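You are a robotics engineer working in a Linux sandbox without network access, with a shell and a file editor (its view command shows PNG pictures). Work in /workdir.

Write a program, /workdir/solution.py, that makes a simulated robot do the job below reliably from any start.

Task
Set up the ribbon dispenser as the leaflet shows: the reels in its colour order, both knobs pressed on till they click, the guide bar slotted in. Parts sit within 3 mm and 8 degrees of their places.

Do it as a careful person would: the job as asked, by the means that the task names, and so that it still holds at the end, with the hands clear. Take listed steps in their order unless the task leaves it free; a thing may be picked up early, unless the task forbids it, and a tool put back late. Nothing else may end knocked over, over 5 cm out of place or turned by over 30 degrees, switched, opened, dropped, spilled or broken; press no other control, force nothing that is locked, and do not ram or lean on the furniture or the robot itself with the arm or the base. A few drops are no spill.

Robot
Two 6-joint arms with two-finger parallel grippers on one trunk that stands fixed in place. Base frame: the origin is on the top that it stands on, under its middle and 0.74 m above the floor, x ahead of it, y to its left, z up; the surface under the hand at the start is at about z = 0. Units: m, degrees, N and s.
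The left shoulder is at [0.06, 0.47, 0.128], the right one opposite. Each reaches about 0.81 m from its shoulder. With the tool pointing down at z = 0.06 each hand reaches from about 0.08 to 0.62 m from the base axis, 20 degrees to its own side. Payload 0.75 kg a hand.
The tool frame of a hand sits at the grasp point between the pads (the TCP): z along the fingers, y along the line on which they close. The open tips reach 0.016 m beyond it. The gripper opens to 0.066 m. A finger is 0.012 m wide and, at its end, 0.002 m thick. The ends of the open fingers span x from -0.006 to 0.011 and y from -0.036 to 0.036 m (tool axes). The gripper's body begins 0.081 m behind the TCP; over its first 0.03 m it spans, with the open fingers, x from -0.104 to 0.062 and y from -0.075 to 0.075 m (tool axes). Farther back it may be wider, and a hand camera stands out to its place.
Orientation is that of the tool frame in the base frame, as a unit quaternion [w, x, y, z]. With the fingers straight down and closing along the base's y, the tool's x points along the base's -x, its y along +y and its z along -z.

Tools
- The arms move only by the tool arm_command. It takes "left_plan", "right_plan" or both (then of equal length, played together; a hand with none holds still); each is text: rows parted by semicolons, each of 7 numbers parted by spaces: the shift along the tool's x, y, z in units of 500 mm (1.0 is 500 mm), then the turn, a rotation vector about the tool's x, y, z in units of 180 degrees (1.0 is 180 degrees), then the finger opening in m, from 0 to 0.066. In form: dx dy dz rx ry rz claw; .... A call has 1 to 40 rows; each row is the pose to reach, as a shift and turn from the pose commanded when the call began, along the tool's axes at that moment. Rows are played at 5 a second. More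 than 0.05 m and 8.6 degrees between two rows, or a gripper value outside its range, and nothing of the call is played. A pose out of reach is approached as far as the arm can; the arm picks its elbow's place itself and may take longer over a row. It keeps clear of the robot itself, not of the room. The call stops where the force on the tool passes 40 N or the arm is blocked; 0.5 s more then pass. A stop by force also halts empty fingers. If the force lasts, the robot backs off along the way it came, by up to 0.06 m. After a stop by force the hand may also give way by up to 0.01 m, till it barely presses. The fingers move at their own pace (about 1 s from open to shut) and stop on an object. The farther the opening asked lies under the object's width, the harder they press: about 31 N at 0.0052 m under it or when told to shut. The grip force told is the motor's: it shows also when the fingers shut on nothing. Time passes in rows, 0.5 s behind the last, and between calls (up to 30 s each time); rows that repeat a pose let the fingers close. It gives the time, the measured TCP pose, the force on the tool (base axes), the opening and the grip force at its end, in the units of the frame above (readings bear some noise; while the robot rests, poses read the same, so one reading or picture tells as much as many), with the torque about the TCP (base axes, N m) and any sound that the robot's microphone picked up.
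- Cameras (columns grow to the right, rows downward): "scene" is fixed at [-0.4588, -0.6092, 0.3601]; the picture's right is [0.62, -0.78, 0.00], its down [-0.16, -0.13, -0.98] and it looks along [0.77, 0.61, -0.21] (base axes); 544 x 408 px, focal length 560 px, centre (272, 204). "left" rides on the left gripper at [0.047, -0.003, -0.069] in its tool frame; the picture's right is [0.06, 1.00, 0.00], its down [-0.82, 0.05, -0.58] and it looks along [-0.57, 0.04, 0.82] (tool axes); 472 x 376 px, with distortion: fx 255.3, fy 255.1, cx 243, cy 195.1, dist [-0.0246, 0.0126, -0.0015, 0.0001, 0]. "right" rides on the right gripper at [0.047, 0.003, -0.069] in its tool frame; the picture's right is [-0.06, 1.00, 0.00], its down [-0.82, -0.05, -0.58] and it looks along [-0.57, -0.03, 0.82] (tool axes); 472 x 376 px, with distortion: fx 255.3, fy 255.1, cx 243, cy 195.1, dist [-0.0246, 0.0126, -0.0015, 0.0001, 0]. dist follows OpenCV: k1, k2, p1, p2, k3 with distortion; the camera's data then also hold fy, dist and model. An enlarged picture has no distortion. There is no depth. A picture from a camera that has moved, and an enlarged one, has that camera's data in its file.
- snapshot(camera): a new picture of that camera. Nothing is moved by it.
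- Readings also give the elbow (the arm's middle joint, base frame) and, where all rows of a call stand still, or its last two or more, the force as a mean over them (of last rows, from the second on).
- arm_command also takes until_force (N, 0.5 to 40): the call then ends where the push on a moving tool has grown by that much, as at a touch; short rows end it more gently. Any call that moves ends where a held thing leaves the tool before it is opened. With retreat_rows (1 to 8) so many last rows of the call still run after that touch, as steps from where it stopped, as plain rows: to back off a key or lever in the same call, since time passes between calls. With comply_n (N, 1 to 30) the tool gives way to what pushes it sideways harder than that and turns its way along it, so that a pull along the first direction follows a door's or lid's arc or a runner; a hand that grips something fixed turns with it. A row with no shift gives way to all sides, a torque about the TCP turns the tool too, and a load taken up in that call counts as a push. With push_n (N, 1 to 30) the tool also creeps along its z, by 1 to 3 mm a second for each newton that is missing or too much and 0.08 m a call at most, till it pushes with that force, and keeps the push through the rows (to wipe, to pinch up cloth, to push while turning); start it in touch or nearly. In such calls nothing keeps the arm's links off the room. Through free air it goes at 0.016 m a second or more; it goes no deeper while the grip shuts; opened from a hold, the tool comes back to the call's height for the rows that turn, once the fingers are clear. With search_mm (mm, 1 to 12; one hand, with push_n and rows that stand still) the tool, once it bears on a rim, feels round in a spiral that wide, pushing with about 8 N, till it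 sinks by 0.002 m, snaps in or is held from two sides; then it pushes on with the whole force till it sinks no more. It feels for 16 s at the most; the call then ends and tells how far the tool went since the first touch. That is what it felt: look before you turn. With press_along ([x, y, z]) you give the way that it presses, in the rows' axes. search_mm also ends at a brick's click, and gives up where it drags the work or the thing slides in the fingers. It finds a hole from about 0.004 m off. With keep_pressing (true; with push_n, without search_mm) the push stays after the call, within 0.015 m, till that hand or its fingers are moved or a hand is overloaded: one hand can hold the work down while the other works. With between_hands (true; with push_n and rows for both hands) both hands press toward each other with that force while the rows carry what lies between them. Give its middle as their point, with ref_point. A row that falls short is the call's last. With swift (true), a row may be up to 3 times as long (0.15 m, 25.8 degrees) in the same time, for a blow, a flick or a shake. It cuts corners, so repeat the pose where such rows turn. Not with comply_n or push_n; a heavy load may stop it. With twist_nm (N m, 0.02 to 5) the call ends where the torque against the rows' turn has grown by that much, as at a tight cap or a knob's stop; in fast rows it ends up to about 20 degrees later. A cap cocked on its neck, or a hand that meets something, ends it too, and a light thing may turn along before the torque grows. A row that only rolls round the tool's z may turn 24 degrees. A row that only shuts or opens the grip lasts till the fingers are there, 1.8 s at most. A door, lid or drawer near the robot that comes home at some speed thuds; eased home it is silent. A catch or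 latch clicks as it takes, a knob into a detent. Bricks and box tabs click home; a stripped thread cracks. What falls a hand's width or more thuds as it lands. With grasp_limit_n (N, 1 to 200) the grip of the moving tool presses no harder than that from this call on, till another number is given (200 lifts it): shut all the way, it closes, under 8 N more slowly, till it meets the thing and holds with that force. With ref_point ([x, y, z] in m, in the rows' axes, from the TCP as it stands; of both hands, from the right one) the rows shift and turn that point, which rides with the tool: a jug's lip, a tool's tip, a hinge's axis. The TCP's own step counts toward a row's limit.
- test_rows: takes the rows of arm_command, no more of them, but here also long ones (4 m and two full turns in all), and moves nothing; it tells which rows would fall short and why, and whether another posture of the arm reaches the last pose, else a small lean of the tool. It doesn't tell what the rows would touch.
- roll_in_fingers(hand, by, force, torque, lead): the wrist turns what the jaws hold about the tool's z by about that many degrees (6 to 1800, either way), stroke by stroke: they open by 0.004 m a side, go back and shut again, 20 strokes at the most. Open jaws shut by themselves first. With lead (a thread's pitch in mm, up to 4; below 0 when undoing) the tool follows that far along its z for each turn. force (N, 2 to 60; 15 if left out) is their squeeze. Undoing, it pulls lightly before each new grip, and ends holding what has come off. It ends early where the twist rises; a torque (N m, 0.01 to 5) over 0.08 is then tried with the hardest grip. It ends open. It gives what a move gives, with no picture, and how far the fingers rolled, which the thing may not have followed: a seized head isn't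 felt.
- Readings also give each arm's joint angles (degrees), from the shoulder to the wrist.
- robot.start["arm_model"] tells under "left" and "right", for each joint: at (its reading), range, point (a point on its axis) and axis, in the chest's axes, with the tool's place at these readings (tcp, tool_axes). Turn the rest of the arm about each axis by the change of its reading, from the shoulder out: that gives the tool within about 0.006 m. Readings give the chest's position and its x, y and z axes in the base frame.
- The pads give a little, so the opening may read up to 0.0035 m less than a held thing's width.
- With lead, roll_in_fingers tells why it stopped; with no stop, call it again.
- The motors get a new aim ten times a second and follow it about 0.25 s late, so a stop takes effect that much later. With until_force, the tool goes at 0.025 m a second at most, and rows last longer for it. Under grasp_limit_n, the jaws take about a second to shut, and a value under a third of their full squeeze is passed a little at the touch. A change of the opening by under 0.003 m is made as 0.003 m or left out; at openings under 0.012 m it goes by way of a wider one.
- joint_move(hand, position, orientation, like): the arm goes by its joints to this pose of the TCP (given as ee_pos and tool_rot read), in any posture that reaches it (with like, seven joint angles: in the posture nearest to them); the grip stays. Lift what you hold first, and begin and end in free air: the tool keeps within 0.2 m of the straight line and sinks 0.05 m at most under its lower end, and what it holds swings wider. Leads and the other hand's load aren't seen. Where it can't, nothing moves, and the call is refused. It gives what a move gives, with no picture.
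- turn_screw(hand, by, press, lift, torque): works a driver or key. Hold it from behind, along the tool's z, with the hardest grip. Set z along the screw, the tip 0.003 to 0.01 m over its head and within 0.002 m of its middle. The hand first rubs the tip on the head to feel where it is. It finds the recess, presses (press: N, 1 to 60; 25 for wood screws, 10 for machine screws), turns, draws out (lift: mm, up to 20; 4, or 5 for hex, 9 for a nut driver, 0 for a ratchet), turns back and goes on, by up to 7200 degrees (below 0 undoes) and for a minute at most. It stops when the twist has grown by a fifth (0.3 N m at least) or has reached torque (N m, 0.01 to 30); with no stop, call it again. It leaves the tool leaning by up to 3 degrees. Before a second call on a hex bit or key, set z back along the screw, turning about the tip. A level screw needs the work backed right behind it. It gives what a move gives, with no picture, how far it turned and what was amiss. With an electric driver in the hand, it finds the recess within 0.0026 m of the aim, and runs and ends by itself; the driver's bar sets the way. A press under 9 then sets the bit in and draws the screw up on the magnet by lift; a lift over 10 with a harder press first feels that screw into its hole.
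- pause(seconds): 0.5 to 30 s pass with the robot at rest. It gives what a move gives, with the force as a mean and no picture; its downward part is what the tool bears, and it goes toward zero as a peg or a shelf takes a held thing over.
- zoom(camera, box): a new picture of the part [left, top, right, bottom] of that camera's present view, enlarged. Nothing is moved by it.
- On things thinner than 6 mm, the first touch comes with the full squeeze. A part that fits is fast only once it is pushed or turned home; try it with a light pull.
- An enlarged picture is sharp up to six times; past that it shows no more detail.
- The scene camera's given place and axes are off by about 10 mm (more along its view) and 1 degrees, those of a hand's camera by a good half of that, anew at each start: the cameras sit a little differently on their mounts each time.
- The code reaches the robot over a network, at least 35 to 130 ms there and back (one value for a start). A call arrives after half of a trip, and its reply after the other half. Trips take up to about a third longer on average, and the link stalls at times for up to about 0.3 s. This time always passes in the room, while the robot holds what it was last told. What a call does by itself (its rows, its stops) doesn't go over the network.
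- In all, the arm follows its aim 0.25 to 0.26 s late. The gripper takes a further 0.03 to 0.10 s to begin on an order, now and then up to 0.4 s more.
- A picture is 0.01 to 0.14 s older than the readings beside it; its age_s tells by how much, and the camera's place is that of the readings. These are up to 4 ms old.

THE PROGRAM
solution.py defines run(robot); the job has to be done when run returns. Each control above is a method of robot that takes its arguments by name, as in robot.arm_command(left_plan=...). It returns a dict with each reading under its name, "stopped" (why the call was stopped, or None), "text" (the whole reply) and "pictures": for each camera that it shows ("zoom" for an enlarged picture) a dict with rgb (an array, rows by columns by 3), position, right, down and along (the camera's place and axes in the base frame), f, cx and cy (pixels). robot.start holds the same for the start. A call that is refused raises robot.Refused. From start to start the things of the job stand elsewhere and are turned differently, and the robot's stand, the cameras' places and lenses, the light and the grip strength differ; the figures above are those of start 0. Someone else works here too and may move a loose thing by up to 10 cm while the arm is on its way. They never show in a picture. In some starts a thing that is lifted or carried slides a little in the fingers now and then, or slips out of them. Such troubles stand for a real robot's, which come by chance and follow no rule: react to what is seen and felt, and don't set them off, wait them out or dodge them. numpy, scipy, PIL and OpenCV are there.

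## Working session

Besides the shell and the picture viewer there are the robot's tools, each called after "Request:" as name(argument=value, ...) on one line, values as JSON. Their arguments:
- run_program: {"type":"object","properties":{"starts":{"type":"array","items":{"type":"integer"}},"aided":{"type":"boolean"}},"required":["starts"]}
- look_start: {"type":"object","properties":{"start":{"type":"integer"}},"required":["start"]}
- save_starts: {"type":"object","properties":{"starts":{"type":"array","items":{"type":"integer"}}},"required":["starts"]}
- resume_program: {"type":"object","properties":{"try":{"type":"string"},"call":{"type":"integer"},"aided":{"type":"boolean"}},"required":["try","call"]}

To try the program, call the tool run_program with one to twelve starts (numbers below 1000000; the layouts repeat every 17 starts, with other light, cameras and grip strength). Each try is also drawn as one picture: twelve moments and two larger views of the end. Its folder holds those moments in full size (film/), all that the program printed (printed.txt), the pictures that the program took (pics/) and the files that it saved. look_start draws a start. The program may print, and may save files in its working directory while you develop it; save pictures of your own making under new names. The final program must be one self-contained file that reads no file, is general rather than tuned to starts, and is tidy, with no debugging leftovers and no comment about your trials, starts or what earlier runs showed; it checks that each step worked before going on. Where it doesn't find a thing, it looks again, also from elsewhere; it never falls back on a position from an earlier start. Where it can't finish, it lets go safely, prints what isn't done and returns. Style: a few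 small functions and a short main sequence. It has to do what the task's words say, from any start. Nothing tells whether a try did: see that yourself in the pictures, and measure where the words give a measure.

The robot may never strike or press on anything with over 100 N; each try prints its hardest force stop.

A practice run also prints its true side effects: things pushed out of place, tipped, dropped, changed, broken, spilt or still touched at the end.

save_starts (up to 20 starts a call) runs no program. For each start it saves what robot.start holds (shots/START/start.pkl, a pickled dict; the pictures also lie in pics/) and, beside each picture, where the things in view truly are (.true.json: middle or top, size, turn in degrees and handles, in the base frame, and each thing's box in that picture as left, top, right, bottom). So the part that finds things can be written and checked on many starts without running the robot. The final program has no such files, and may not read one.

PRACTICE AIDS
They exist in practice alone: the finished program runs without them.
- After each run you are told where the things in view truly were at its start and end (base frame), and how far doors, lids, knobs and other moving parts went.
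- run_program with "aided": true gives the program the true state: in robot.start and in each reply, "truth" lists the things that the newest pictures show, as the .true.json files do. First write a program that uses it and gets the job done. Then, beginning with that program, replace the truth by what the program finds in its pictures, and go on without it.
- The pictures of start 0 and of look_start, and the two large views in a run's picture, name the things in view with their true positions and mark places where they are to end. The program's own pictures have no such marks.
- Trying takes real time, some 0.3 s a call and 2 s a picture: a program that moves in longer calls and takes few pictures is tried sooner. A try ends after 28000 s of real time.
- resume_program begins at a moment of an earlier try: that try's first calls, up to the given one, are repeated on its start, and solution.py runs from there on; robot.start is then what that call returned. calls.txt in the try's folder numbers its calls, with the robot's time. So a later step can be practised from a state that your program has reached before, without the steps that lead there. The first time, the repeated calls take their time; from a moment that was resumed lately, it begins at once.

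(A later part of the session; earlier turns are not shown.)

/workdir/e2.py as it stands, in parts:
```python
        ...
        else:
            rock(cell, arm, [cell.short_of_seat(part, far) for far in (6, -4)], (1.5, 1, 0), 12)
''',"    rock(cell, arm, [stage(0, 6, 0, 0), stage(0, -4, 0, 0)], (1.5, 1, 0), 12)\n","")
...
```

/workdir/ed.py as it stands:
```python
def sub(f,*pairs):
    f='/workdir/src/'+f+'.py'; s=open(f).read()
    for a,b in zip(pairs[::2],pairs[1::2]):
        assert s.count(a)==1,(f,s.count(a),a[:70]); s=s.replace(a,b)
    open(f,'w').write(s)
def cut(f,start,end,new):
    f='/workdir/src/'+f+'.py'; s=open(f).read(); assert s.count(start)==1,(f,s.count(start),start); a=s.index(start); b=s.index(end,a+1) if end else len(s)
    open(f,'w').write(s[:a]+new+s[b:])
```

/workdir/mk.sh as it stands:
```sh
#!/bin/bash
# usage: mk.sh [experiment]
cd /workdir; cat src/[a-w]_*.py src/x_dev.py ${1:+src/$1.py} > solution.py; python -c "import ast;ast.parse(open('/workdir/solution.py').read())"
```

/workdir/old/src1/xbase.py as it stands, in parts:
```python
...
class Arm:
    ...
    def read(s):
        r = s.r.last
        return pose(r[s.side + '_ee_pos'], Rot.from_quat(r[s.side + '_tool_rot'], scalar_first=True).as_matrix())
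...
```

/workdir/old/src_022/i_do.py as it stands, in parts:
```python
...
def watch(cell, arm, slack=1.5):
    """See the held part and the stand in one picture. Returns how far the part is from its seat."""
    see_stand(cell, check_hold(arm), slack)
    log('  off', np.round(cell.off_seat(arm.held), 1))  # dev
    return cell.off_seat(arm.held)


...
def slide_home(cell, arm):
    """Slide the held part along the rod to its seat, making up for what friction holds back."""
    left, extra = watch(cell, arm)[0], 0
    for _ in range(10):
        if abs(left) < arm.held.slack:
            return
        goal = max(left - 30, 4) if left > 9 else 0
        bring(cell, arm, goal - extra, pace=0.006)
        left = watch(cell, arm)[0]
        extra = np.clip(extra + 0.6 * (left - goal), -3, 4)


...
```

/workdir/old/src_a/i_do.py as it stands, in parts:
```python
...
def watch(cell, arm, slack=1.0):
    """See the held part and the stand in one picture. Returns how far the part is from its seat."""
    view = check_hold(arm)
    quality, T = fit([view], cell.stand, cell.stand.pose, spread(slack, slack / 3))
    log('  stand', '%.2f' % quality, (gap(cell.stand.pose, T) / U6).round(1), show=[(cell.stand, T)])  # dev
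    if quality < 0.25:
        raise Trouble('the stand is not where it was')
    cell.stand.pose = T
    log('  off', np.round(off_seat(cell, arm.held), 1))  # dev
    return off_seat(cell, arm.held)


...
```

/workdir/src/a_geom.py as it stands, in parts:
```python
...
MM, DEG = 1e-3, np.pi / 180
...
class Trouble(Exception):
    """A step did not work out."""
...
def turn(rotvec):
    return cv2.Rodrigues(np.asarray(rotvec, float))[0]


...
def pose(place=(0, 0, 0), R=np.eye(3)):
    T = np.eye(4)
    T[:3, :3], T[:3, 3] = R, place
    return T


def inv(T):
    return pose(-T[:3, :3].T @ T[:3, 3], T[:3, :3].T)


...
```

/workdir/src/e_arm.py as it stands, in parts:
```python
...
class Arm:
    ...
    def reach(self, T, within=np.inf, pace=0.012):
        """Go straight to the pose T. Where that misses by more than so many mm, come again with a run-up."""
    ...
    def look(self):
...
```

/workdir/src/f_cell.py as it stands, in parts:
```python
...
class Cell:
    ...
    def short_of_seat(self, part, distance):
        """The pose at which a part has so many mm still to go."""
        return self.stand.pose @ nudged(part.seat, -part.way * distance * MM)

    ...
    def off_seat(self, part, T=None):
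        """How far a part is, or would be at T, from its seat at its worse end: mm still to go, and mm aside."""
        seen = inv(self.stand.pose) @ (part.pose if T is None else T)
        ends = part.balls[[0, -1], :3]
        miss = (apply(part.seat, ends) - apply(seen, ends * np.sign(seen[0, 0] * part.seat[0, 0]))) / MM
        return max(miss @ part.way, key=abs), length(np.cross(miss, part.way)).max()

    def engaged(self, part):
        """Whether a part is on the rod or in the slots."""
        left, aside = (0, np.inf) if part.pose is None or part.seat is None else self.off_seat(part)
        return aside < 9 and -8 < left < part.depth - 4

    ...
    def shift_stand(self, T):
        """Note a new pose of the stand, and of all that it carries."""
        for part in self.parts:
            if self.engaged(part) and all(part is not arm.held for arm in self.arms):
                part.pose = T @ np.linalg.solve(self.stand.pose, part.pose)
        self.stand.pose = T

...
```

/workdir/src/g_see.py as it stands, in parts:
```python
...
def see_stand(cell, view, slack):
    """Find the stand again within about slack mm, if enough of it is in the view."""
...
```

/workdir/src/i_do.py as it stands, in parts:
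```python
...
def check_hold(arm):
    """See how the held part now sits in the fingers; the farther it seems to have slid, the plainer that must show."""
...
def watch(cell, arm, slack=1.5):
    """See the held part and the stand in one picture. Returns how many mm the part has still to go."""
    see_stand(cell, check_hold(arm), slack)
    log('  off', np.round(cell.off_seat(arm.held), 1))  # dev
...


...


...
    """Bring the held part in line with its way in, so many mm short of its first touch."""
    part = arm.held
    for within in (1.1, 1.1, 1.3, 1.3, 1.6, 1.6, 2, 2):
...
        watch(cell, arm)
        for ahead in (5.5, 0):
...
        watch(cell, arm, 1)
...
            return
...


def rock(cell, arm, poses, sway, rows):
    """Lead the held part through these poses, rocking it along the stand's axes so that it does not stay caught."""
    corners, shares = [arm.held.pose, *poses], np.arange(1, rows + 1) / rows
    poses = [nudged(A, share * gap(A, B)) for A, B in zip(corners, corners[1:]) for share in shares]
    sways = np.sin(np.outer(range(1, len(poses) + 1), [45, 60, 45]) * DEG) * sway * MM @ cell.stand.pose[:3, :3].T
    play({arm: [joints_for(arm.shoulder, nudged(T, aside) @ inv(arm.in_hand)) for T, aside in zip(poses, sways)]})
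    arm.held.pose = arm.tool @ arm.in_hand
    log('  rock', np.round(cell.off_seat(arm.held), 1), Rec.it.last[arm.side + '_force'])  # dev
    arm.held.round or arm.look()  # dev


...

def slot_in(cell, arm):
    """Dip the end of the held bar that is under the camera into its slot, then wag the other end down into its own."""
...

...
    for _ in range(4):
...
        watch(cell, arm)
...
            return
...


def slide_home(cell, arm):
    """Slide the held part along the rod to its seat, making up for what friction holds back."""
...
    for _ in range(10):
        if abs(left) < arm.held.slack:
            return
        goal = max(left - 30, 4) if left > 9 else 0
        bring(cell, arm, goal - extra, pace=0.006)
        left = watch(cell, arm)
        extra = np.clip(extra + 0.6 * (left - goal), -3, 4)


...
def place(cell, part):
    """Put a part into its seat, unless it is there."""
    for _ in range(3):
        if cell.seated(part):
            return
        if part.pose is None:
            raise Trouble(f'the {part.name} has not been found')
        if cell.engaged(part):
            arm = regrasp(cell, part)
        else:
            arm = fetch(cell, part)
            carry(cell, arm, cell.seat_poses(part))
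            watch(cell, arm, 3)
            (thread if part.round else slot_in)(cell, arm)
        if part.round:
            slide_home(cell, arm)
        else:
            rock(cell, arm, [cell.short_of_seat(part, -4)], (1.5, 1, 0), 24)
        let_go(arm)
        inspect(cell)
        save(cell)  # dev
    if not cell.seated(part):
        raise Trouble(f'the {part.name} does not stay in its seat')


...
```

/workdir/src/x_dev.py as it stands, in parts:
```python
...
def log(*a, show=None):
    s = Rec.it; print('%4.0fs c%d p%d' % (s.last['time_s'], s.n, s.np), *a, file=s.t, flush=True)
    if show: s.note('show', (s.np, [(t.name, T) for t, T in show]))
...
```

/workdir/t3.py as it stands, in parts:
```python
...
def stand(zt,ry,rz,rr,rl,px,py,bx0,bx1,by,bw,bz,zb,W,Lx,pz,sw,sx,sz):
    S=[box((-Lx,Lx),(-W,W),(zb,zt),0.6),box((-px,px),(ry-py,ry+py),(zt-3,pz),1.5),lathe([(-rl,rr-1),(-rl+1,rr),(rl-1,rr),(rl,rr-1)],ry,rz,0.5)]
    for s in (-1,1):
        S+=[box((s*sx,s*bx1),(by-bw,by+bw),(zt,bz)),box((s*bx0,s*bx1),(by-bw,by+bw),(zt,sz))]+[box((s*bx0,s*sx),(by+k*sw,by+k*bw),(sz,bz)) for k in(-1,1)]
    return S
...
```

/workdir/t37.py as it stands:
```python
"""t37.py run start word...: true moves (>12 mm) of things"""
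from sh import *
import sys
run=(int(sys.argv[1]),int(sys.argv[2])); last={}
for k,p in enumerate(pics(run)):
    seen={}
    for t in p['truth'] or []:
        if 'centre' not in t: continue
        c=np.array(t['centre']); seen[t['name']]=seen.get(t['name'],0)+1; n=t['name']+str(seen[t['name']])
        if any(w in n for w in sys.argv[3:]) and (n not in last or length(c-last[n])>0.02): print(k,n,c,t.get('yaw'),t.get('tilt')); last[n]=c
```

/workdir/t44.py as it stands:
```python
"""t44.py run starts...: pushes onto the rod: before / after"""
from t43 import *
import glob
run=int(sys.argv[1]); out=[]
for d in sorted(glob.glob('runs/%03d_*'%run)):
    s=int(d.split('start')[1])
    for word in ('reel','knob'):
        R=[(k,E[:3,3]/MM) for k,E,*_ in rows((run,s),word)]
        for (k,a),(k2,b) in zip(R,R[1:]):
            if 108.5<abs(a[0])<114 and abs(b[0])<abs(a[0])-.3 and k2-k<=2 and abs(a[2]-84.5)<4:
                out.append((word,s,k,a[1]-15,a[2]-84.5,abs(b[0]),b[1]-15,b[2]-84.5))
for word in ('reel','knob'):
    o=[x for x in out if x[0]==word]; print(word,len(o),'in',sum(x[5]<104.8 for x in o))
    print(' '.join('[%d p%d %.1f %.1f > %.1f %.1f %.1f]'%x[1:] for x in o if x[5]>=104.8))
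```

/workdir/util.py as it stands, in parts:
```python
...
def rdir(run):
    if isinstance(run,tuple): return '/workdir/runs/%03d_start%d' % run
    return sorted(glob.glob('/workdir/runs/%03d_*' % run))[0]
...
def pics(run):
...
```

View /workdir/v/a.png

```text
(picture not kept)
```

```bash
cd /workdir && cat > e4.py <<'E'
from ed import *
cut('i_do','def bring(','def rock(','''def bring(cell, arm, distance, slant=pose(), **how):
    """Move the held part to where it has so many mm still to go, turned and shifted there by slant."""
    arm.reach(cell.short_of_seat(arm.held, distance) @ slant @ inv(arm.in_hand), **how)


def line_up(cell, arm, short, slant=pose()):
    """Bring the held part in line with its way in, so many mm short of its first touch."""
    part = arm.held
    for within in (1.1, 1.1, 1.3, 1.3, 1.6, 1.6, 2, 2):
        bring(cell, arm, part.depth + short + 11.5, slant)
        watch(cell, arm)
        for ahead in (5.5, 0):
            bring(cell, arm, part.depth + short + ahead, slant, within=5)
        watch(cell, arm, 1)
        if cell.off_seat(part, part.pose @ inv(slant))[1] < within:
            return
    raise Trouble(f'the {part.name} could not be lined up')


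''')
cut('i_do','def slot_in(','def slide_home','''def slot_in(cell, arm):
    """Dip the end of the held bar that is under the camera into its slot, then wag the other end down into its own."""
    def slant(along, tilt, wag=0.0):
        return pose(end * (100 + along) * MM * X, turn(np.array([0, end * tilt, wag]) * DEG)) @ pose(-end * 0.1 * X)

    bar, end = arm.held, np.sign(arm.in_hand[0, 0])
    for _ in range(4):
        line_up(cell, arm, 4, slant(-2, 2.5))
        bring(cell, arm, 13, slant(-2, 2.5), pace=0.003)
        arm.look(); log('  rock dip')  # dev
        rock(cell, arm, [cell.short_of_seat(bar, 13) @ slant(1.5, 2.5)], (0, 0, 0), 4)
        wags = [cell.short_of_seat(bar, 13 - i / 3) @ slant(1, 1.8 - i / 2, 0.8 * (-1) ** i) for i in range(7)]
        rock(cell, arm, wags, (1, 0, 0), 4)
        rock(cell, arm, [cell.short_of_seat(bar, 5)], (1.5, 1, 0), 12)
        watch(cell, arm)
        if cell.engaged(bar):
            return
    raise Trouble('the guide bar did not go into its slots')


''')
sub('i_do',"[cell.short_of_seat(part, far) for far in (6, -4)], (1.5, 1, 0), 12)","[cell.short_of_seat(part, -4)], (1.5, 1, 0), 24)",
'''Returns how far the part is from its seat."""''','''Returns how many mm the part has still to go."""''',
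"    return cell.off_seat(arm.held)\n","    return cell.off_seat(arm.held)[0]\n",
"left, extra = watch(cell, arm)[0], 0","left, extra = watch(cell, arm), 0","left = watch(cell, arm)[0]","left = watch(cell, arm)")
E
python e4.py; ./mk.sh; grep -B32 TROUBLE runs/022_start74/log.txt | grep -v miss | cut -c1-110 | head -40; for s in 74 76 77; do python t37.py 22 $s stand board | head -14; done; python t44.py 22 | cut -c1-170 | head -30
```

```text
 130s c66 p31   grip 0.0518 [-0.8 -0.2 -0.1  0.   0.2 -0.1]
 132s c68 p32   hold 0.70 [ 0. -0. -0.  0. -0.  0.]
 136s c70 p33   hold 0.71 [-0.  0.  0.  0.  0. -0.]
 136s c70 p33   stand 0.62 [-0.2  1.  -0.4  0.2 -0.2 -0. ]
 136s c70 p33   off [89.6 60.1]
 138s c72 p34   hold 0.73 [-0.  0.  0. -0.  0.  0.]
 138s c72 p34   stand 0.89 [-0.2  0.   0.7 -0.   0.2  0.1]
 138s c72 p34   off [97.   2.8]
 140s c75 p35   hold 0.73 [ 0.  0.  0.  0. -0.  0.]
 140s c75 p35   stand 0.80 [ 0.2  0.1 -0.1 -0.1 -0.  -0.1]
 140s c75 p35   off [86.6  1.1]
 142s c77 p36   hold 0.73 [ 0.  0. -0. -0.  0. -0.]
 142s c77 p36   stand 0.86 [ 0.1 -0.1 -0.1 -0.  -0.1  0.1]
 142s c77 p36   off [100.6   1.2]
 144s c80 p37   hold 0.75 [ 0.  0.  0.  0.  0. -0.]
 144s c80 p37   stand 0.75 [-0.2 -0.1 -0.   0.   0.2 -0.1]
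 144s c80 p37   off [87.3  0.2]
 146s c82 p38   hold 0.74 [ 0. -0.  0. -0. -0.  0.]
 146s c82 p38   stand 0.61 [0.3 0.1 0.4 0.1 0.2 0.1]
 146s c82 p38   off [77.4  0.3]
 146s c83 p39   hold 0.74 [ 0. -0.  0.  0. -0.  0.]
 146s c83 p39   stand 0.62 [-0.   0.1  0.2  0.   0.1 -0. ]
 146s c83 p39   off [77.2  0.3]
 148s c85 p40   hold 0.72 [ 0. -0.  0. -0. -0.  0.]
 148s c85 p40   stand 0.83 [ 0.5  2.5  5.1  0.7 -0.5  0.4]
 148s c85 p40   off [46.2  5.4]
 150s c87 p41   hold 0.69 [-0.  0.  0. -0. -0. -0.]
 150s c87 p41   stand 0.10 [ 2.5  2.5 -2.1 -0.3  0.5  0.2]
 150s c87 p41 TROUBLE the stand is not where it was
0 dispenser stand1 [0.303 0.016 0.051] 167.0 0
0 reel and bar board1 [ 0.378 -0.26   0.013] -82.0 0
0 reel board1 [0.351 0.357 0.01 ] -87.0 0
0 dispenser stand1 [0.28  0.051 0.051] -95.0 0
0 reel and bar board1 [ 0.28  -0.234  0.013] -94.0 0
0 reel board1 [0.276 0.359 0.01 ] -100.0 0
0 dispenser stand1 [0.333 0.063 0.051] -52.0 0
0 reel and bar board1 [ 0.348 -0.246  0.013] -99.0 0
0 reel board1 [0.349 0.378 0.01 ] -79.0 0
reel 59 in 53
[68 p175 -0.9 -0.4 > 106.4 0.2 -0.7] [70 p69 -0.7 -0.5 > 106.4 0.4 -1.2] [72 p79 0.1 0.2 > 106.5 -0.3 -1.0] [76 p62 0.5 -0.3 > 106.6 3.3 -1.6] [77 p139 -0.1 -0.3 > 106.2 
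knob 20 in 8
[68 p198 -0.1 -0.9 > 106.9 0.7 -0.5] [69 p181 0.5 -0.3 > 106.9 0.6 0.2] [71 p208 -0.2 0.4 > 107.8 0.9 1.0] [71 p238 0.4 0.1 > 107.9 2.4 -0.6] [72 p238 0.4 -0.2 > 106.2 -0
```

```bash
cd /workdir && cat t37.py; cat > t57.py <<'E'
"""true jumps of stand / boards > 2 mm with the log lines around"""
from util import *
import sys,re
for s in sys.argv[2:]:
    run=(int(sys.argv[1]),int(s)); last={}; txt=open(rdir(run)+'/log.txt').read().splitlines()
    for k,p in enumerate(pics(run)):
        for t in p['truth'] or []:
            if 'stand' in t['name'] or 'board' in t['name'] or 'leaf' in t['name']:
                c=np.array(t['centre']); n=t['name']
                if n in last and np.linalg.norm(c-last[n][1])>0.0029: print(s,n,'p%d-%d'%(last[n][0],k),((c-last[n][1])*1000).round(),'tilt',t['tilt'],[' '.join(l.split()[3:])[:28] for l in txt if ' p%d '%k in l][:3])
                last[n]=k,c
E
python t57.py 22 68 69 70 71 72 73 74 75 76 77 | cut -c1-190 | head -30; python t43.py 22 74 reel 36 42 | head; python sh.py 22 74 37-42 -s 0.9 -c 3
```

```text
"""t37.py run start word...: true moves (>12 mm) of things"""
from sh import *
import sys
run=(int(sys.argv[1]),int(sys.argv[2])); last={}
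for k,p in enumerate(pics(run)):
    seen={}
    for t in p['truth'] or []:
        if 'centre' not in t: continue
        c=np.array(t['centre']); seen[t['name']]=seen.get(t['name'],0)+1; n=t['name']+str(seen[t['name']])
        if any(w in n for w in sys.argv[3:]) and (n not in last or length(c-last[n])>0.02): print(k,n,c,t.get('yaw'),t.get('tilt')); last[n]=c
69 reel board p199-200 [-4.  1.  0.] tilt 0 []
70 reel board p180-181 [-3.  0.  0.] tilt 0 []
74 dispenser stand p40-41 [-3.  4.  0.] tilt 0 ['hold 0.69 [-0. 0. 0. -0. -0.', 'stand 0.10 [ 2.5 2.5 -2.1 -0', 'TROUBLE the stand is not whe']
76 dispenser stand p62-63 [1. 3. 0.] tilt 0 ['hold 0.71 [ 0. 0. 0. -0. 0. ', 'stand 0.84 [ 0.5 2.2 0. 0.2 ', 'off [83.1 3.7]']
76 reel board p187-188 [-5.  1.  0.] tilt 0 []
76 reel and bar board p219-220 [-3.  1.  0.] tilt 0 []
36 [-124.1   13.8   84.5] [0.2 0.1] true [-124.2   13.4   84. ] -13.0 28 [0.047, 0.12] stand [0.303, 0.016] 167.0
37 [-110.8   15.2   84.5] [-0.1 -0.1] true [-110.1   14.6   84. ] -13.0 28 [0.047, 0.12] stand [0.303, 0.016] 167.0
38 [-100.9   14.7   84.7] [0.3 0. ] true [-100.9   14.7   84. ] -13.0 28 [0.048, 0.121] stand [0.303, 0.016] 167.0
39 [-100.7   14.8   84.7] [ 0.3 -0.1] true [-100.9   14.7   84. ] -13.0 28 [0.048, 0.121] stand [0.303, 0.016] 167.0
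40 [-69.7  17.3  79.6] [-0.3  0.4] true [-69.1  14.8  84. ] -13.0 28 [0.048, 0.121] stand [0.303, 0.016] 167.0
41 [-39.8  15.6  82.5] [ 0.1 -0.4] true [-46.1  14.7  85. ] -12.0 27 [0.049, 0.121] stand [0.3, 0.02] 168.0
```

View /workdir/v/a.png

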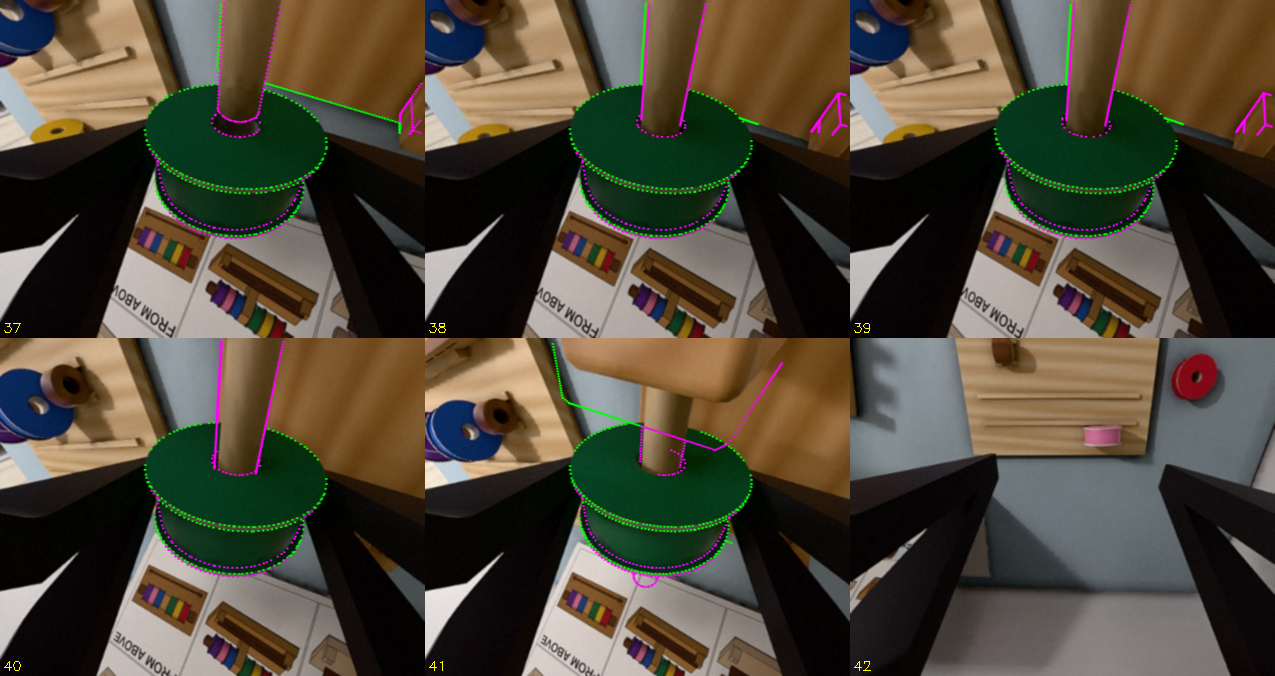

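```bash
cd /workdir && python - <<'E'
from ed import *
sub('i_do','''    see_stand(cell, check_hold(arm), slack)
''','''    view = check_hold(arm)
    before, aside = cell.stand.pose, cell.off_seat(arm.held)[1]
    see_stand(cell, view, slack)
    if cell.engaged(arm.held) and cell.off_seat(arm.held)[1] > aside + 2:
        cell.shift_stand(before)  # the stand cannot have moved away from a part that is in it
''')
E
./mk.sh; cat > t58.py <<'E'
"""per part: looks, rocks, seconds"""
import sys,re,glob
for d in sorted(glob.glob('runs/%03d_*'%int(sys.argv[1]))):
    txt=open(d+'/log.txt').read(); out=[]
    for seg in re.split(r'(?m)^(?=.* move )',txt)[1:]:
        m=re.match(r' *(\d+)s.* move (\w+).* (left|right) cost (\S+) pitch (\S+) (\S)',seg)
        out.append('%s%s%s'%(m[2][:2],'>' if m[6]=='[' else ':%d'%seg.count(' off '),'r%d'%seg.count(' rock ') if ' rock ' in seg else '')+'!'*seg.count('TROUBLE'))
    print(d[9:],*out)
E
python t58.py 22; grep -h " hold " runs/022_*/log.txt | awk '{print $5}' | sort -n | head -8 | tr '\n' ' '; echo; grep -h " see " runs/022_*/log.txt | awk '{print $5}' | sort -n | head -12 | tr '\n' ' '; echo;  grep -h " stand " runs/022_*/log.txt | awk '{print $5}' | sort -n | head -12 | tr '\n' ' '; echo; grep -h "inspect .* reel" runs/022_*/log.txt | awk '{print $7}' | sort -n | head -12 | tr '\n' ' '; echo; grep -h examine runs/022_*/log.txt | awk '{print $8}' | sort -n | tr '\n' ' '
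```

```text
start68 gr:9 bl:9 ye> ye:8 pi> pi:10 re:8 pu:8r1 kn:7r1 kn:10 gu:3r4 gu:0!!!!!!!!!!!!
start69 gr:12 bl:9 ye:9 pi:0! pi:9 re:7 pu> pu> pu:9 kn:7r1 kn:10 gu> gu:3r4
start70 gr:12 bl:12r1 ye:10 pi> pi:10 re:7 pu:17 kn:8 kn:8 gu:3r4
start71 gr:13 bl:11 ye:8 pi:10 re> re:7 pu> pu:8 kn:7r1 kn:9r1 gu> gu:3r4
start72 gr> gr:14 bl> bl:10r1 ye:8 pi:10 re> re:8 pu> pu:11 kn:8r1 kn:8 gu:7r4
start73 gr:9 bl:11 ye:9 pi:9 re:7 pu:7 kn:6 kn:9r1 gu:11r4
start74 gr:12! bl:9 ye:8 pi:8 re> re:7 pu:8 kn:7r1 kn:7r1 gu> gu:7r4
start75 gr:9 bl:10 ye:8 pi:8 re:8 pu> pu:7 kn:9r1 kn:7r1 gu:5r4
start76 gr:9 bl:10r1 ye> ye:10 pi:8 re:8 pu:9 kn:10 kn:6 gu:5r4
start77 gr:13 bl:8 ye> ye:8 pi> pi:13r1 re:12r1 pu:15 kn:9r1 kn:19r1 gu:3r4
0.34 0.35 0.36 0.36 0.37 0.38 0.39 0.42 
0.00 0.26 0.33 0.39 0.44 0.44 0.46 0.49 0.50 0.51 0.53 0.53 
the 0.10 0.40 0.41 0.43 0.43 0.43 0.44 0.44 0.44 0.45 0.45 
0.31 0.32 0.33 0.33 0.33 0.34 0.35 0.35 0.35 0.36 0.36 0.36 
0.03 0.04 0.04 0.05 0.05 0.05 0.05 0.05 0.06 0.06 0.06 0.06 0.07 0.08 0.08 0.09 0.10 0.10 0.13 0.16 
```

```bash
cd /workdir && ./mk.sh && cp -r src old/src_023
```

```text
(no output)
```

Request:
run_program(starts=[78,79,80,81,82,83,84,85,86,89], aided=true)

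```text
start 78: the program ran to its end; ended at 725 s after 586 calls; force stops 0; side effects: none; picture: runs/023_start78/film.png
truly, at the start (base frame, m): dispenser stand middle [0.277, 0.101, 0.051], turned 9.0 degrees; ribbon reel middle [0.296, 0.431, 0.042], turned 32.0 degrees; ribbon reel middle [0.313, -0.252, 0.042], turned 169.0 degrees; ribbon reel middle [0.397, 0.193, 0.023], turned -159.0 degrees; ribbon reel middle [0.413, -0.156, 0.042], turned -37.0 degrees; ribbon reel middle [0.395, 0.53, 0.011], turned -76.0 degrees; ribbon reel middle [0.439, -0.301, 0.042], turned -58.0 degrees; guide bar middle [0.238, -0.203, 0.028], turned -80.0 degrees; end knob middle [0.304, 0.28, 0.029], turned 5.0 degrees; end knob middle [0.281, -0.125, 0.029], turned -170.0 degrees; reel and bar board middle [0.317, -0.19, 0.013], turned -80.0 degrees; ribbon dispenser leaflet middle [0.566, 0.038, 0.133], turned -89.0 degrees; reel board middle [0.322, 0.352, 0.01], turned -85.0 degrees
truly, at the end (base frame, m): dispenser stand middle [0.277, 0.101, 0.051], turned 9.0 degrees; ribbon reel middle [0.206, 0.105, 0.083], turned -171.0 degrees; ribbon reel middle [0.228, 0.109, 0.083], turned 9.0 degrees; ribbon reel middle [0.252, 0.112, 0.083], turned 9.0 degrees; ribbon reel middle [0.298, 0.12, 0.083], turned -171.0 degrees; ribbon reel middle [0.32, 0.124, 0.083], turned -171.0 degrees; ribbon reel middle [0.344, 0.127, 0.083], turned 9.0 degrees; guide bar middle [0.284, 0.058, 0.045], turned -171.0 degrees; end knob middle [0.368, 0.131, 0.084], turned 99.0 degrees; end knob middle [0.181, 0.101, 0.084], turned 99.0 degrees; reel board middle [0.322, 0.352, 0.01], turned -85.0 degrees; reel and bar board middle [0.316, -0.19, 0.013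], turned -80.0 degrees
The dispenser is set up.

start 79: the program ran to its end; ended at 745 s after 564 calls; force stops 0; side effects: none; picture: runs/023_start79/film.png
truly, at the start (base frame, m): dispenser stand middle [0.289, 0.059, 0.051], turned 47.0 degrees; ribbon reel middle [0.356, 0.443, 0.042], turned 46.0 degrees; ribbon reel middle [0.515, -0.35, 0.011], turned -88.0 degrees; ribbon reel middle [0.659, -0.213, 0.027], turned -87.0 degrees; ribbon reel middle [0.51, 0.205, 0.011], turned 138.0 degrees; ribbon reel middle [0.357, -0.321, 0.042], turned 145.0 degrees; guide bar middle [0.293, -0.254, 0.028], turned -92.0 degrees; end knob middle [0.333, 0.3, 0.029], turned 1.0 degrees; end knob middle [0.35, -0.186, 0.029], turned 178.0 degrees; reel and bar board middle [0.372, -0.257, 0.013], turned -92.0 degrees; ribbon dispenser leaflet middle [0.633, 0.086, 0.133], turned -90.0 degrees; reel board middle [0.357, 0.37, 0.01], turned -90.0 degrees
truly, at the end (base frame, m): dispenser stand middle [0.289, 0.06, 0.051], turned 47.0 degrees; ribbon reel middle [0.23, 0.019, 0.083], turned -133.0 degrees; ribbon reel middle [0.246, 0.036, 0.083], turned -133.0 degrees; ribbon reel middle [0.262, 0.053, 0.083], turned 46.0 degrees; ribbon reel middle [0.294, 0.087, 0.083], turned -133.0 degrees; ribbon reel middle [0.31, 0.103, 0.083], turned 46.0 degrees; ribbon reel middle [0.326, 0.121, 0.083], turned -134.0 degrees; guide bar middle [0.321, 0.03, 0.045], turned -134.0 degrees; end knob middle [0.343, 0.139, 0.084], turned 136.0 degrees; end knob middle [0.213, 0.002, 0.084], turned -43.0 degrees; reel board middle [0.357, 0.37, 0.01], turned -90.0 degrees; reel and bar board middle [0.372, -0.257, 0.013], turned -92.0 degrees
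The dispenser is set up.

start 80: the program ran to its end; ended at 796 s after 625 calls; force stops 0; side effects: none; picture: runs/023_start80/film.png
truly, at the start (base frame, m): dispenser stand middle [0.225, 0.028, 0.051], turned 47.0 degrees; ribbon reel middle [0.416, 0.237, 0.024], turned 149.0 degrees; ribbon reel middle [0.37, -0.266, 0.042], turned -99.0 degrees; ribbon reel middle [0.384, 0.372, 0.041], turned -22.0 degrees; ribbon reel middle [0.367, -0.377, 0.042], turned -42.0 degrees; ribbon reel middle [0.246, 0.436, 0.042], turned -46.0 degrees; ribbon reel middle [0.268, -0.159, 0.042], turned 62.0 degrees; guide bar middle [0.198, -0.288, 0.028], turned -87.0 degrees; end knob middle [0.256, 0.242, 0.029], turned 1.0 degrees; end knob middle [0.25, -0.216, 0.029], turned -178.0 degrees; reel and bar board middle [0.278, -0.284, 0.013], turned -87.0 degrees; ribbon dispenser leaflet middle [0.525, 0.015, 0.133], turned -90.0 degrees; reel board middle [0.28, 0.312, 0.01], turned -90.0 degrees
truly, at the end (base frame, m): dispenser stand middle [0.225, 0.03, 0.051], turned 47.0 degrees; ribbon reel middle [0.166, -0.011, 0.083], turned 47.0 degrees; ribbon reel middle [0.181, 0.006, 0.083], turned 47.0 degrees; ribbon reel middle [0.199, 0.024, 0.083], turned -133.0 degrees; ribbon reel middle [0.23, 0.058, 0.083], turned 47.0 degrees; ribbon reel middle [0.245, 0.074, 0.083], turned 47.0 degrees; ribbon reel middle [0.261, 0.092, 0.083], turned 47.0 degrees; guide bar middle [0.257, 0.001, 0.045], turned -133.0 degrees; end knob middle [0.278, 0.11, 0.084], turned 137.0 degrees; end knob middle [0.15, -0.029, 0.084], turned -43.0 degrees; reel and bar board middle [0.278, -0.284, 0.013], turned -88.0 degrees; reel board middle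 [0.28, 0.312, 0.01], turned -90.0 degrees
Trying again: something is in the way of the left hand
The dispenser is set up.

start 81: the program ran to its end; ended at 616 s after 483 calls; force stops 0; side effects: none; picture: runs/023_start81/film.png
truly, at the start (base frame, m): dispenser stand middle [0.315, 0.015, 0.051], turned -90.0 degrees; ribbon reel middle [0.571, 0.372, 0.027], turned -84.0 degrees; ribbon reel middle [0.411, -0.2, 0.042], turned 171.0 degrees; ribbon reel middle [0.41, 0.218, 0.042], turned -65.0 degrees; ribbon reel middle [0.376, -0.356, 0.042], turned -150.0 degrees; ribbon reel middle [0.406, 0.441, 0.042], turned -12.0 degrees; ribbon reel middle [0.327, -0.116, 0.024], turned -90.0 degrees; guide bar middle [0.232, -0.257, 0.028], turned -104.0 degrees; end knob middle [0.282, 0.254, 0.029], turned 3.0 degrees; end knob middle [0.303, -0.204, 0.029], turned 165.0 degrees; reel and bar board middle [0.31, -0.277, 0.013], turned -104.0 degrees; ribbon dispenser leaflet middle [0.576, -0.02, 0.133], turned -91.0 degrees; reel board middle [0.304, 0.324, 0.01], turned -88.0 degrees
truly, at the end (base frame, m): dispenser stand middle [0.315, 0.015, 0.051], turned -90.0 degrees; ribbon reel middle [0.33, 0.087, 0.083], turned -91.0 degrees; ribbon reel middle [0.33, 0.062, 0.083], turned -90.0 degrees; ribbon reel middle [0.33, 0.038, 0.083], turned -90.0 degrees; ribbon reel middle [0.33, -0.007, 0.083], turned -90.0 degrees; ribbon reel middle [0.33, -0.03, 0.083], turned -90.0 degrees; ribbon reel middle [0.33, -0.054, 0.083], turned -90.0 degrees; guide bar middle [0.272, 0.016, 0.045], turned -90.0 degrees; end knob middle [0.33, 0.11, 0.084], turned -180.0 degrees; end knob middle [0.33, -0.079, 0.084], turned 179.0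 degrees; reel and bar board middle [0.309, -0.277, 0.013], turned -105.0 degrees; reel board middle [0.304, 0.324, 0.01], turned -88.0 degrees
The dispenser is set up.

start 82: the program ran to its end; ended at 780 s after 589 calls; force stops 0; side effects: none; picture: runs/023_start82/film.png
truly, at the start (base frame, m): dispenser stand middle [0.219, 0.066, 0.051], turned -69.0 degrees; ribbon reel middle [0.428, 0.479, 0.011], turned -40.0 degrees; ribbon reel middle [0.357, -0.354, 0.042], turned 100.0 degrees; ribbon reel middle [0.228, 0.468, 0.042], turned 152.0 degrees; ribbon reel middle [0.506, -0.29, 0.027], turned 92.0 degrees; ribbon reel middle [0.239, 0.241, 0.042], turned 97.0 degrees; ribbon reel middle [0.357, -0.123, 0.042], turned 23.0 degrees; guide bar middle [0.181, -0.239, 0.028], turned -92.0 degrees; end knob middle [0.243, 0.287, 0.029], turned -2.0 degrees; end knob middle [0.239, -0.172, 0.029], turned 177.0 degrees; ribbon dispenser leaflet middle [0.512, 0.13, 0.133], turned -87.0 degrees; reel and bar board middle [0.261, -0.243, 0.013], turned -92.0 degrees; reel board middle [0.271, 0.355, 0.01], turned -92.0 degrees
truly, at the end (base frame, m): dispenser stand middle [0.22, 0.067, 0.051], turned -69.0 degrees; ribbon reel middle [0.209, 0.137, 0.083], turned 111.0 degrees; ribbon reel middle [0.217, 0.116, 0.083], turned 111.0 degrees; ribbon reel middle [0.226, 0.093, 0.083], turned 111.0 degrees; ribbon reel middle [0.242, 0.052, 0.083], turned 111.0 degrees; ribbon reel middle [0.25, 0.03, 0.083], turned 111.0 degrees; ribbon reel middle [0.259, 0.007, 0.083], turned -69.0 degrees; guide bar middle [0.179, 0.051, 0.045], turned -69.0 degrees; end knob middle [0.2, 0.161, 0.084], turned -159.0 degrees; end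 knob middle [0.268, -0.015, 0.084], turned -159.0 degrees; reel board middle [0.271, 0.355, 0.01], turned -92.0 degrees; reel and bar board middle [0.261, -0.243, 0.013], turned -92.0 degrees; ribbon dispenser leaflet middle [0.512, 0.13, 0.133], turned -87.0 degrees
Trying again: the knob is not where it was
The dispenser is set up.

start 83: the program ran to its end; ended at 688 s after 489 calls; force stops 0; side effects: none; picture: runs/023_start83/film.png
truly, at the start (base frame, m): dispenser stand middle [0.257, 0.053, 0.051], turned -4.0 degrees; ribbon reel middle [0.392, 0.136, 0.011], turned -86.0 degrees; ribbon reel middle [0.395, -0.125, 0.011], turned -94.0 degrees; ribbon reel middle [0.428, 0.335, 0.042], turned -105.0 degrees; ribbon reel middle [0.589, -0.359, 0.027], turned 87.0 degrees; ribbon reel middle [0.3, 0.438, 0.042], turned 132.0 degrees; ribbon reel middle [0.367, -0.31, 0.043], turned -69.0 degrees; guide bar middle [0.244, -0.31, 0.028], turned -88.0 degrees; end knob middle [0.297, 0.237, 0.029], turned 1.0 degrees; end knob middle [0.296, -0.239, 0.029], turned -178.0 degrees; reel and bar board middle [0.324, -0.307, 0.013], turned -88.0 degrees; ribbon dispenser leaflet middle [0.572, -0.022, 0.133], turned -92.0 degrees; reel board middle [0.321, 0.307, 0.01], turned -89.0 degrees
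truly, at the end (base frame, m): dispenser stand middle [0.256, 0.05, 0.051], turned -6.0 degrees; ribbon reel middle [0.188, 0.071, 0.083], turned 174.0 degrees; ribbon reel middle [0.211, 0.069, 0.083], turned -6.0 degrees; ribbon reel middle [0.235, 0.067, 0.083], turned -6.0 degrees; ribbon reel middle [0.281, 0.062, 0.083], turned -6.0 degrees; ribbon reel middle [0.303, 0.06, 0.083], turned 174.0 degrees; ribbon reel middle [0.327, 0.058, 0.083], turned 175.0 degrees; guide bar middle [0.253, 0.006, 0.045], turned 174.0 degrees; end knob middle [0.164, 0.074, 0.084], turned -96.0 degrees; end knob middle [0.352, 0.056, 0.084], turned 84.0 degrees; reel and bar board middle [0.323, -0.307, 0.013], turned -88.0 degrees; reel board middle [0.321, 0.307, 0.01], turned -89.0 degrees
The dispenser is set up.

start 84: the program ran to its end; ended at 783 s after 564 calls; force stops 0; side effects: none; picture: runs/023_start84/film.png
truly, at the start (base frame, m): dispenser stand middle [0.271, 0.043, 0.051], turned 8.0 degrees; ribbon reel middle [0.306, 0.526, 0.011], turned -131.0 degrees; ribbon reel middle [0.412, -0.157, 0.021], turned -157.0 degrees; ribbon reel middle [0.405, 0.222, 0.018], turned 171.0 degrees; ribbon reel middle [0.255, -0.317, 0.042], turned -153.0 degrees; ribbon reel middle [0.27, 0.423, 0.042], turned 85.0 degrees; ribbon reel middle [0.259, -0.097, 0.042], turned -1.0 degrees; guide bar middle [0.195, -0.22, 0.028], turned -90.0 degrees; end knob middle [0.247, 0.281, 0.029], turned -2.0 degrees; end knob middle [0.251, -0.15, 0.029], turned 180.0 degrees; reel and bar board middle [0.275, -0.22, 0.013], turned -90.0 degrees; ribbon dispenser leaflet middle [0.525, 0.065, 0.133], turned -90.0 degrees; reel board middle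 [0.274, 0.349, 0.01], turned -92.0 degrees
truly, at the end (base frame, m): dispenser stand middle [0.27, 0.045, 0.051], turned 8.0 degrees; ribbon reel middle [0.199, 0.05, 0.083], turned 8.0 degrees; ribbon reel middle [0.223, 0.053, 0.083], turned -172.0 degrees; ribbon reel middle [0.245, 0.056, 0.083], turned 7.0 degrees; ribbon reel middle [0.29, 0.063, 0.083], turned -172.0 degrees; ribbon reel middle [0.312, 0.066, 0.083], turned -172.0 degrees; ribbon reel middle [0.336, 0.069, 0.083], turned -172.0 degrees; guide bar middle [0.276, 0.001, 0.045], turned -172.0 degrees; end knob middle [0.361, 0.072, 0.084], turned 98.0 degrees; end knob middle [0.174, 0.047, 0.084], turned 98.0 degrees; reel board middle [0.274, 0.349, 0.01], turned -92.0 degrees; reel and bar board middle [0.273, -0.22, 0.013], turned -90.0 degrees
The dispenser is set up.

start 85: the program ran to its end; ended at 685 s after 487 calls; force stops 0; side effects: none; picture: runs/023_start85/film.png
truly, at the start (base frame, m): dispenser stand middle [0.293, 0.051, 0.051], turned -88.0 degrees; ribbon reel middle [0.375, 0.477, 0.042], turned 132.0 degrees; ribbon reel middle [0.377, -0.143, 0.042], turned -49.0 degrees; ribbon reel middle [0.237, 0.474, 0.042], turned -138.0 degrees; ribbon reel middle [0.3, -0.414, 0.011], turned 129.0 degrees; ribbon reel middle [0.329, 0.387, 0.043], turned -107.0 degrees; ribbon reel middle [0.358, -0.264, 0.042], turned 176.0 degrees; guide bar middle [0.184, -0.219, 0.028], turned -95.0 degrees; end knob middle [0.257, 0.294, 0.029], turned -2.0 degrees; end knob middle [0.245, -0.154, 0.029], turned 175.0 degrees; ribbon dispenser leaflet middle [0.519, 0.061, 0.133], turned -91.0 degrees; reel and bar board middle [0.263, -0.226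, 0.013], turned -95.0 degrees; reel board middle [0.284, 0.363, 0.01], turned -93.0 degrees
truly, at the end (base frame, m): dispenser stand middle [0.294, 0.052, 0.051], turned -88.0 degrees; ribbon reel middle [0.306, 0.121, 0.083], turned -88.0 degrees; ribbon reel middle [0.307, 0.098, 0.083], turned -88.0 degrees; ribbon reel middle [0.308, 0.076, 0.083], turned 92.0 degrees; ribbon reel middle [0.31, 0.028, 0.083], turned 92.0 degrees; ribbon reel middle [0.31, 0.006, 0.083], turned 92.0 degrees; ribbon reel middle [0.311, -0.017, 0.083], turned -88.0 degrees; guide bar middle [0.25, 0.051, 0.045], turned -88.0 degrees; end knob middle [0.305, 0.147, 0.084], turned 2.0 degrees; end knob middle [0.312, -0.042, 0.084], turned -178.0 degrees; reel board middle [0.284, 0.363, 0.01], turned -93.0 degrees; reel and bar board middle [0.26, -0.225, 0.013], turned -94.0 degrees
The dispenser is set up.

start 86: the program ran to its end; ended at 774 s after 573 calls; force stops 0; side effects: none; picture: runs/023_start86/film.png
truly, at the start (base frame, m): dispenser stand middle [0.296, 0.065, 0.051], turned 174.0 degrees; ribbon reel middle [0.39, 0.402, 0.042], turned -51.0 degrees; ribbon reel middle [0.243, -0.304, 0.042], turned -34.0 degrees; ribbon reel middle [0.25, 0.406, 0.042], turned -180.0 degrees; ribbon reel middle [0.253, -0.137, 0.042], turned 65.0 degrees; ribbon reel middle [0.428, 0.295, 0.011], turned -115.0 degrees; ribbon reel middle [0.411, -0.146, 0.021], turned -170.0 degrees; guide bar middle [0.195, -0.27, 0.028], turned -90.0 degrees; end knob middle [0.24, 0.256, 0.029], turned -11.0 degrees; end knob middle [0.251, -0.2, 0.029], turned 180.0 degrees; reel and bar board middle [0.275, -0.27, 0.013], turned -90.0 degrees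; ribbon dispenser leaflet middle [0.529, -0.006, 0.133], turned -90.0 degrees; reel board middle [0.277, 0.32, 0.01], turned -101.0 degrees
truly, at the end (base frame, m): dispenser stand middle [0.294, 0.067, 0.051], turned 175.0 degrees; ribbon reel middle [0.363, 0.046, 0.083], turned -5.0 degrees; ribbon reel middle [0.338, 0.048, 0.083], turned -5.0 degrees; ribbon reel middle [0.315, 0.05, 0.083], turned 175.0 degrees; ribbon reel middle [0.269, 0.054, 0.083], turned -5.0 degrees; ribbon reel middle [0.246, 0.056, 0.083], turned -5.0 degrees; ribbon reel middle [0.223, 0.058, 0.083], turned 175.0 degrees; guide bar middle [0.297, 0.111, 0.045], turned -5.0 degrees; end knob middle [0.198, 0.06, 0.084], turned 85.0 degrees; end knob middle [0.387, 0.044, 0.084], turned 85.0 degrees; reel board middle [0.277, 0.32, 0.01], turned -101.0 degrees; reel and bar board middle [0.274, -0.27, 0.013], turned -90.0 degrees
Trying again: the guide bar does not sit in the fingers
The dispenser is set up.

start 89: the program ran to its end; ended at 788 s after 535 calls; force stops 0; side effects: none; picture: runs/023_start89/film.png
truly, at the start (base frame, m): dispenser stand middle [0.288, 0.023, 0.051], turned 111.0 degrees; ribbon reel middle [0.383, -0.326, 0.042], turned 96.0 degrees; ribbon reel middle [0.451, 0.228, 0.011], turned -44.0 degrees; ribbon reel middle [0.462, -0.243, 0.011], turned -48.0 degrees; ribbon reel middle [0.468, 0.375, 0.011], turned 141.0 degrees; ribbon reel middle [0.445, -0.192, 0.011], turned 85.0 degrees; guide bar middle [0.223, -0.283, 0.028], turned -94.0 degrees; end knob middle [0.284, 0.261, 0.029], turned -5.0 degrees; end knob middle [0.283, -0.218, 0.029], turned 176.0 degrees; reel and bar board middle [0.302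, -0.289, 0.013], turned -94.0 degrees; ribbon dispenser leaflet middle [0.571, 0.031, 0.133], turned -91.0 degrees; reel board middle [0.314, 0.328, 0.01], turned -95.0 degrees
truly, at the end (base frame, m): dispenser stand middle [0.289, 0.02, 0.051], turned 111.0 degrees; ribbon reel middle [0.301, -0.052, 0.083], turned 111.0 degrees; ribbon reel middle [0.292, -0.028, 0.083], turned -69.0 degrees; ribbon reel middle [0.284, -0.007, 0.083], turned 111.0 degrees; ribbon reel middle [0.267, 0.036, 0.083], turned 111.0 degrees; ribbon reel middle [0.259, 0.058, 0.083], turned 111.0 degrees; ribbon reel middle [0.25, 0.081, 0.083], turned 111.0 degrees; guide bar middle [0.33, 0.036, 0.045], turned -69.0 degrees; end knob middle [0.241, 0.103, 0.084], turned -159.0 degrees; end knob middle [0.309, -0.074, 0.084], turned 21.0 degrees; reel board middle [0.314, 0.328, 0.01], turned -95.0 degrees; reel and bar board middle [0.301, -0.289, 0.013], turned -94.0 degrees
The dispenser is set up.
```

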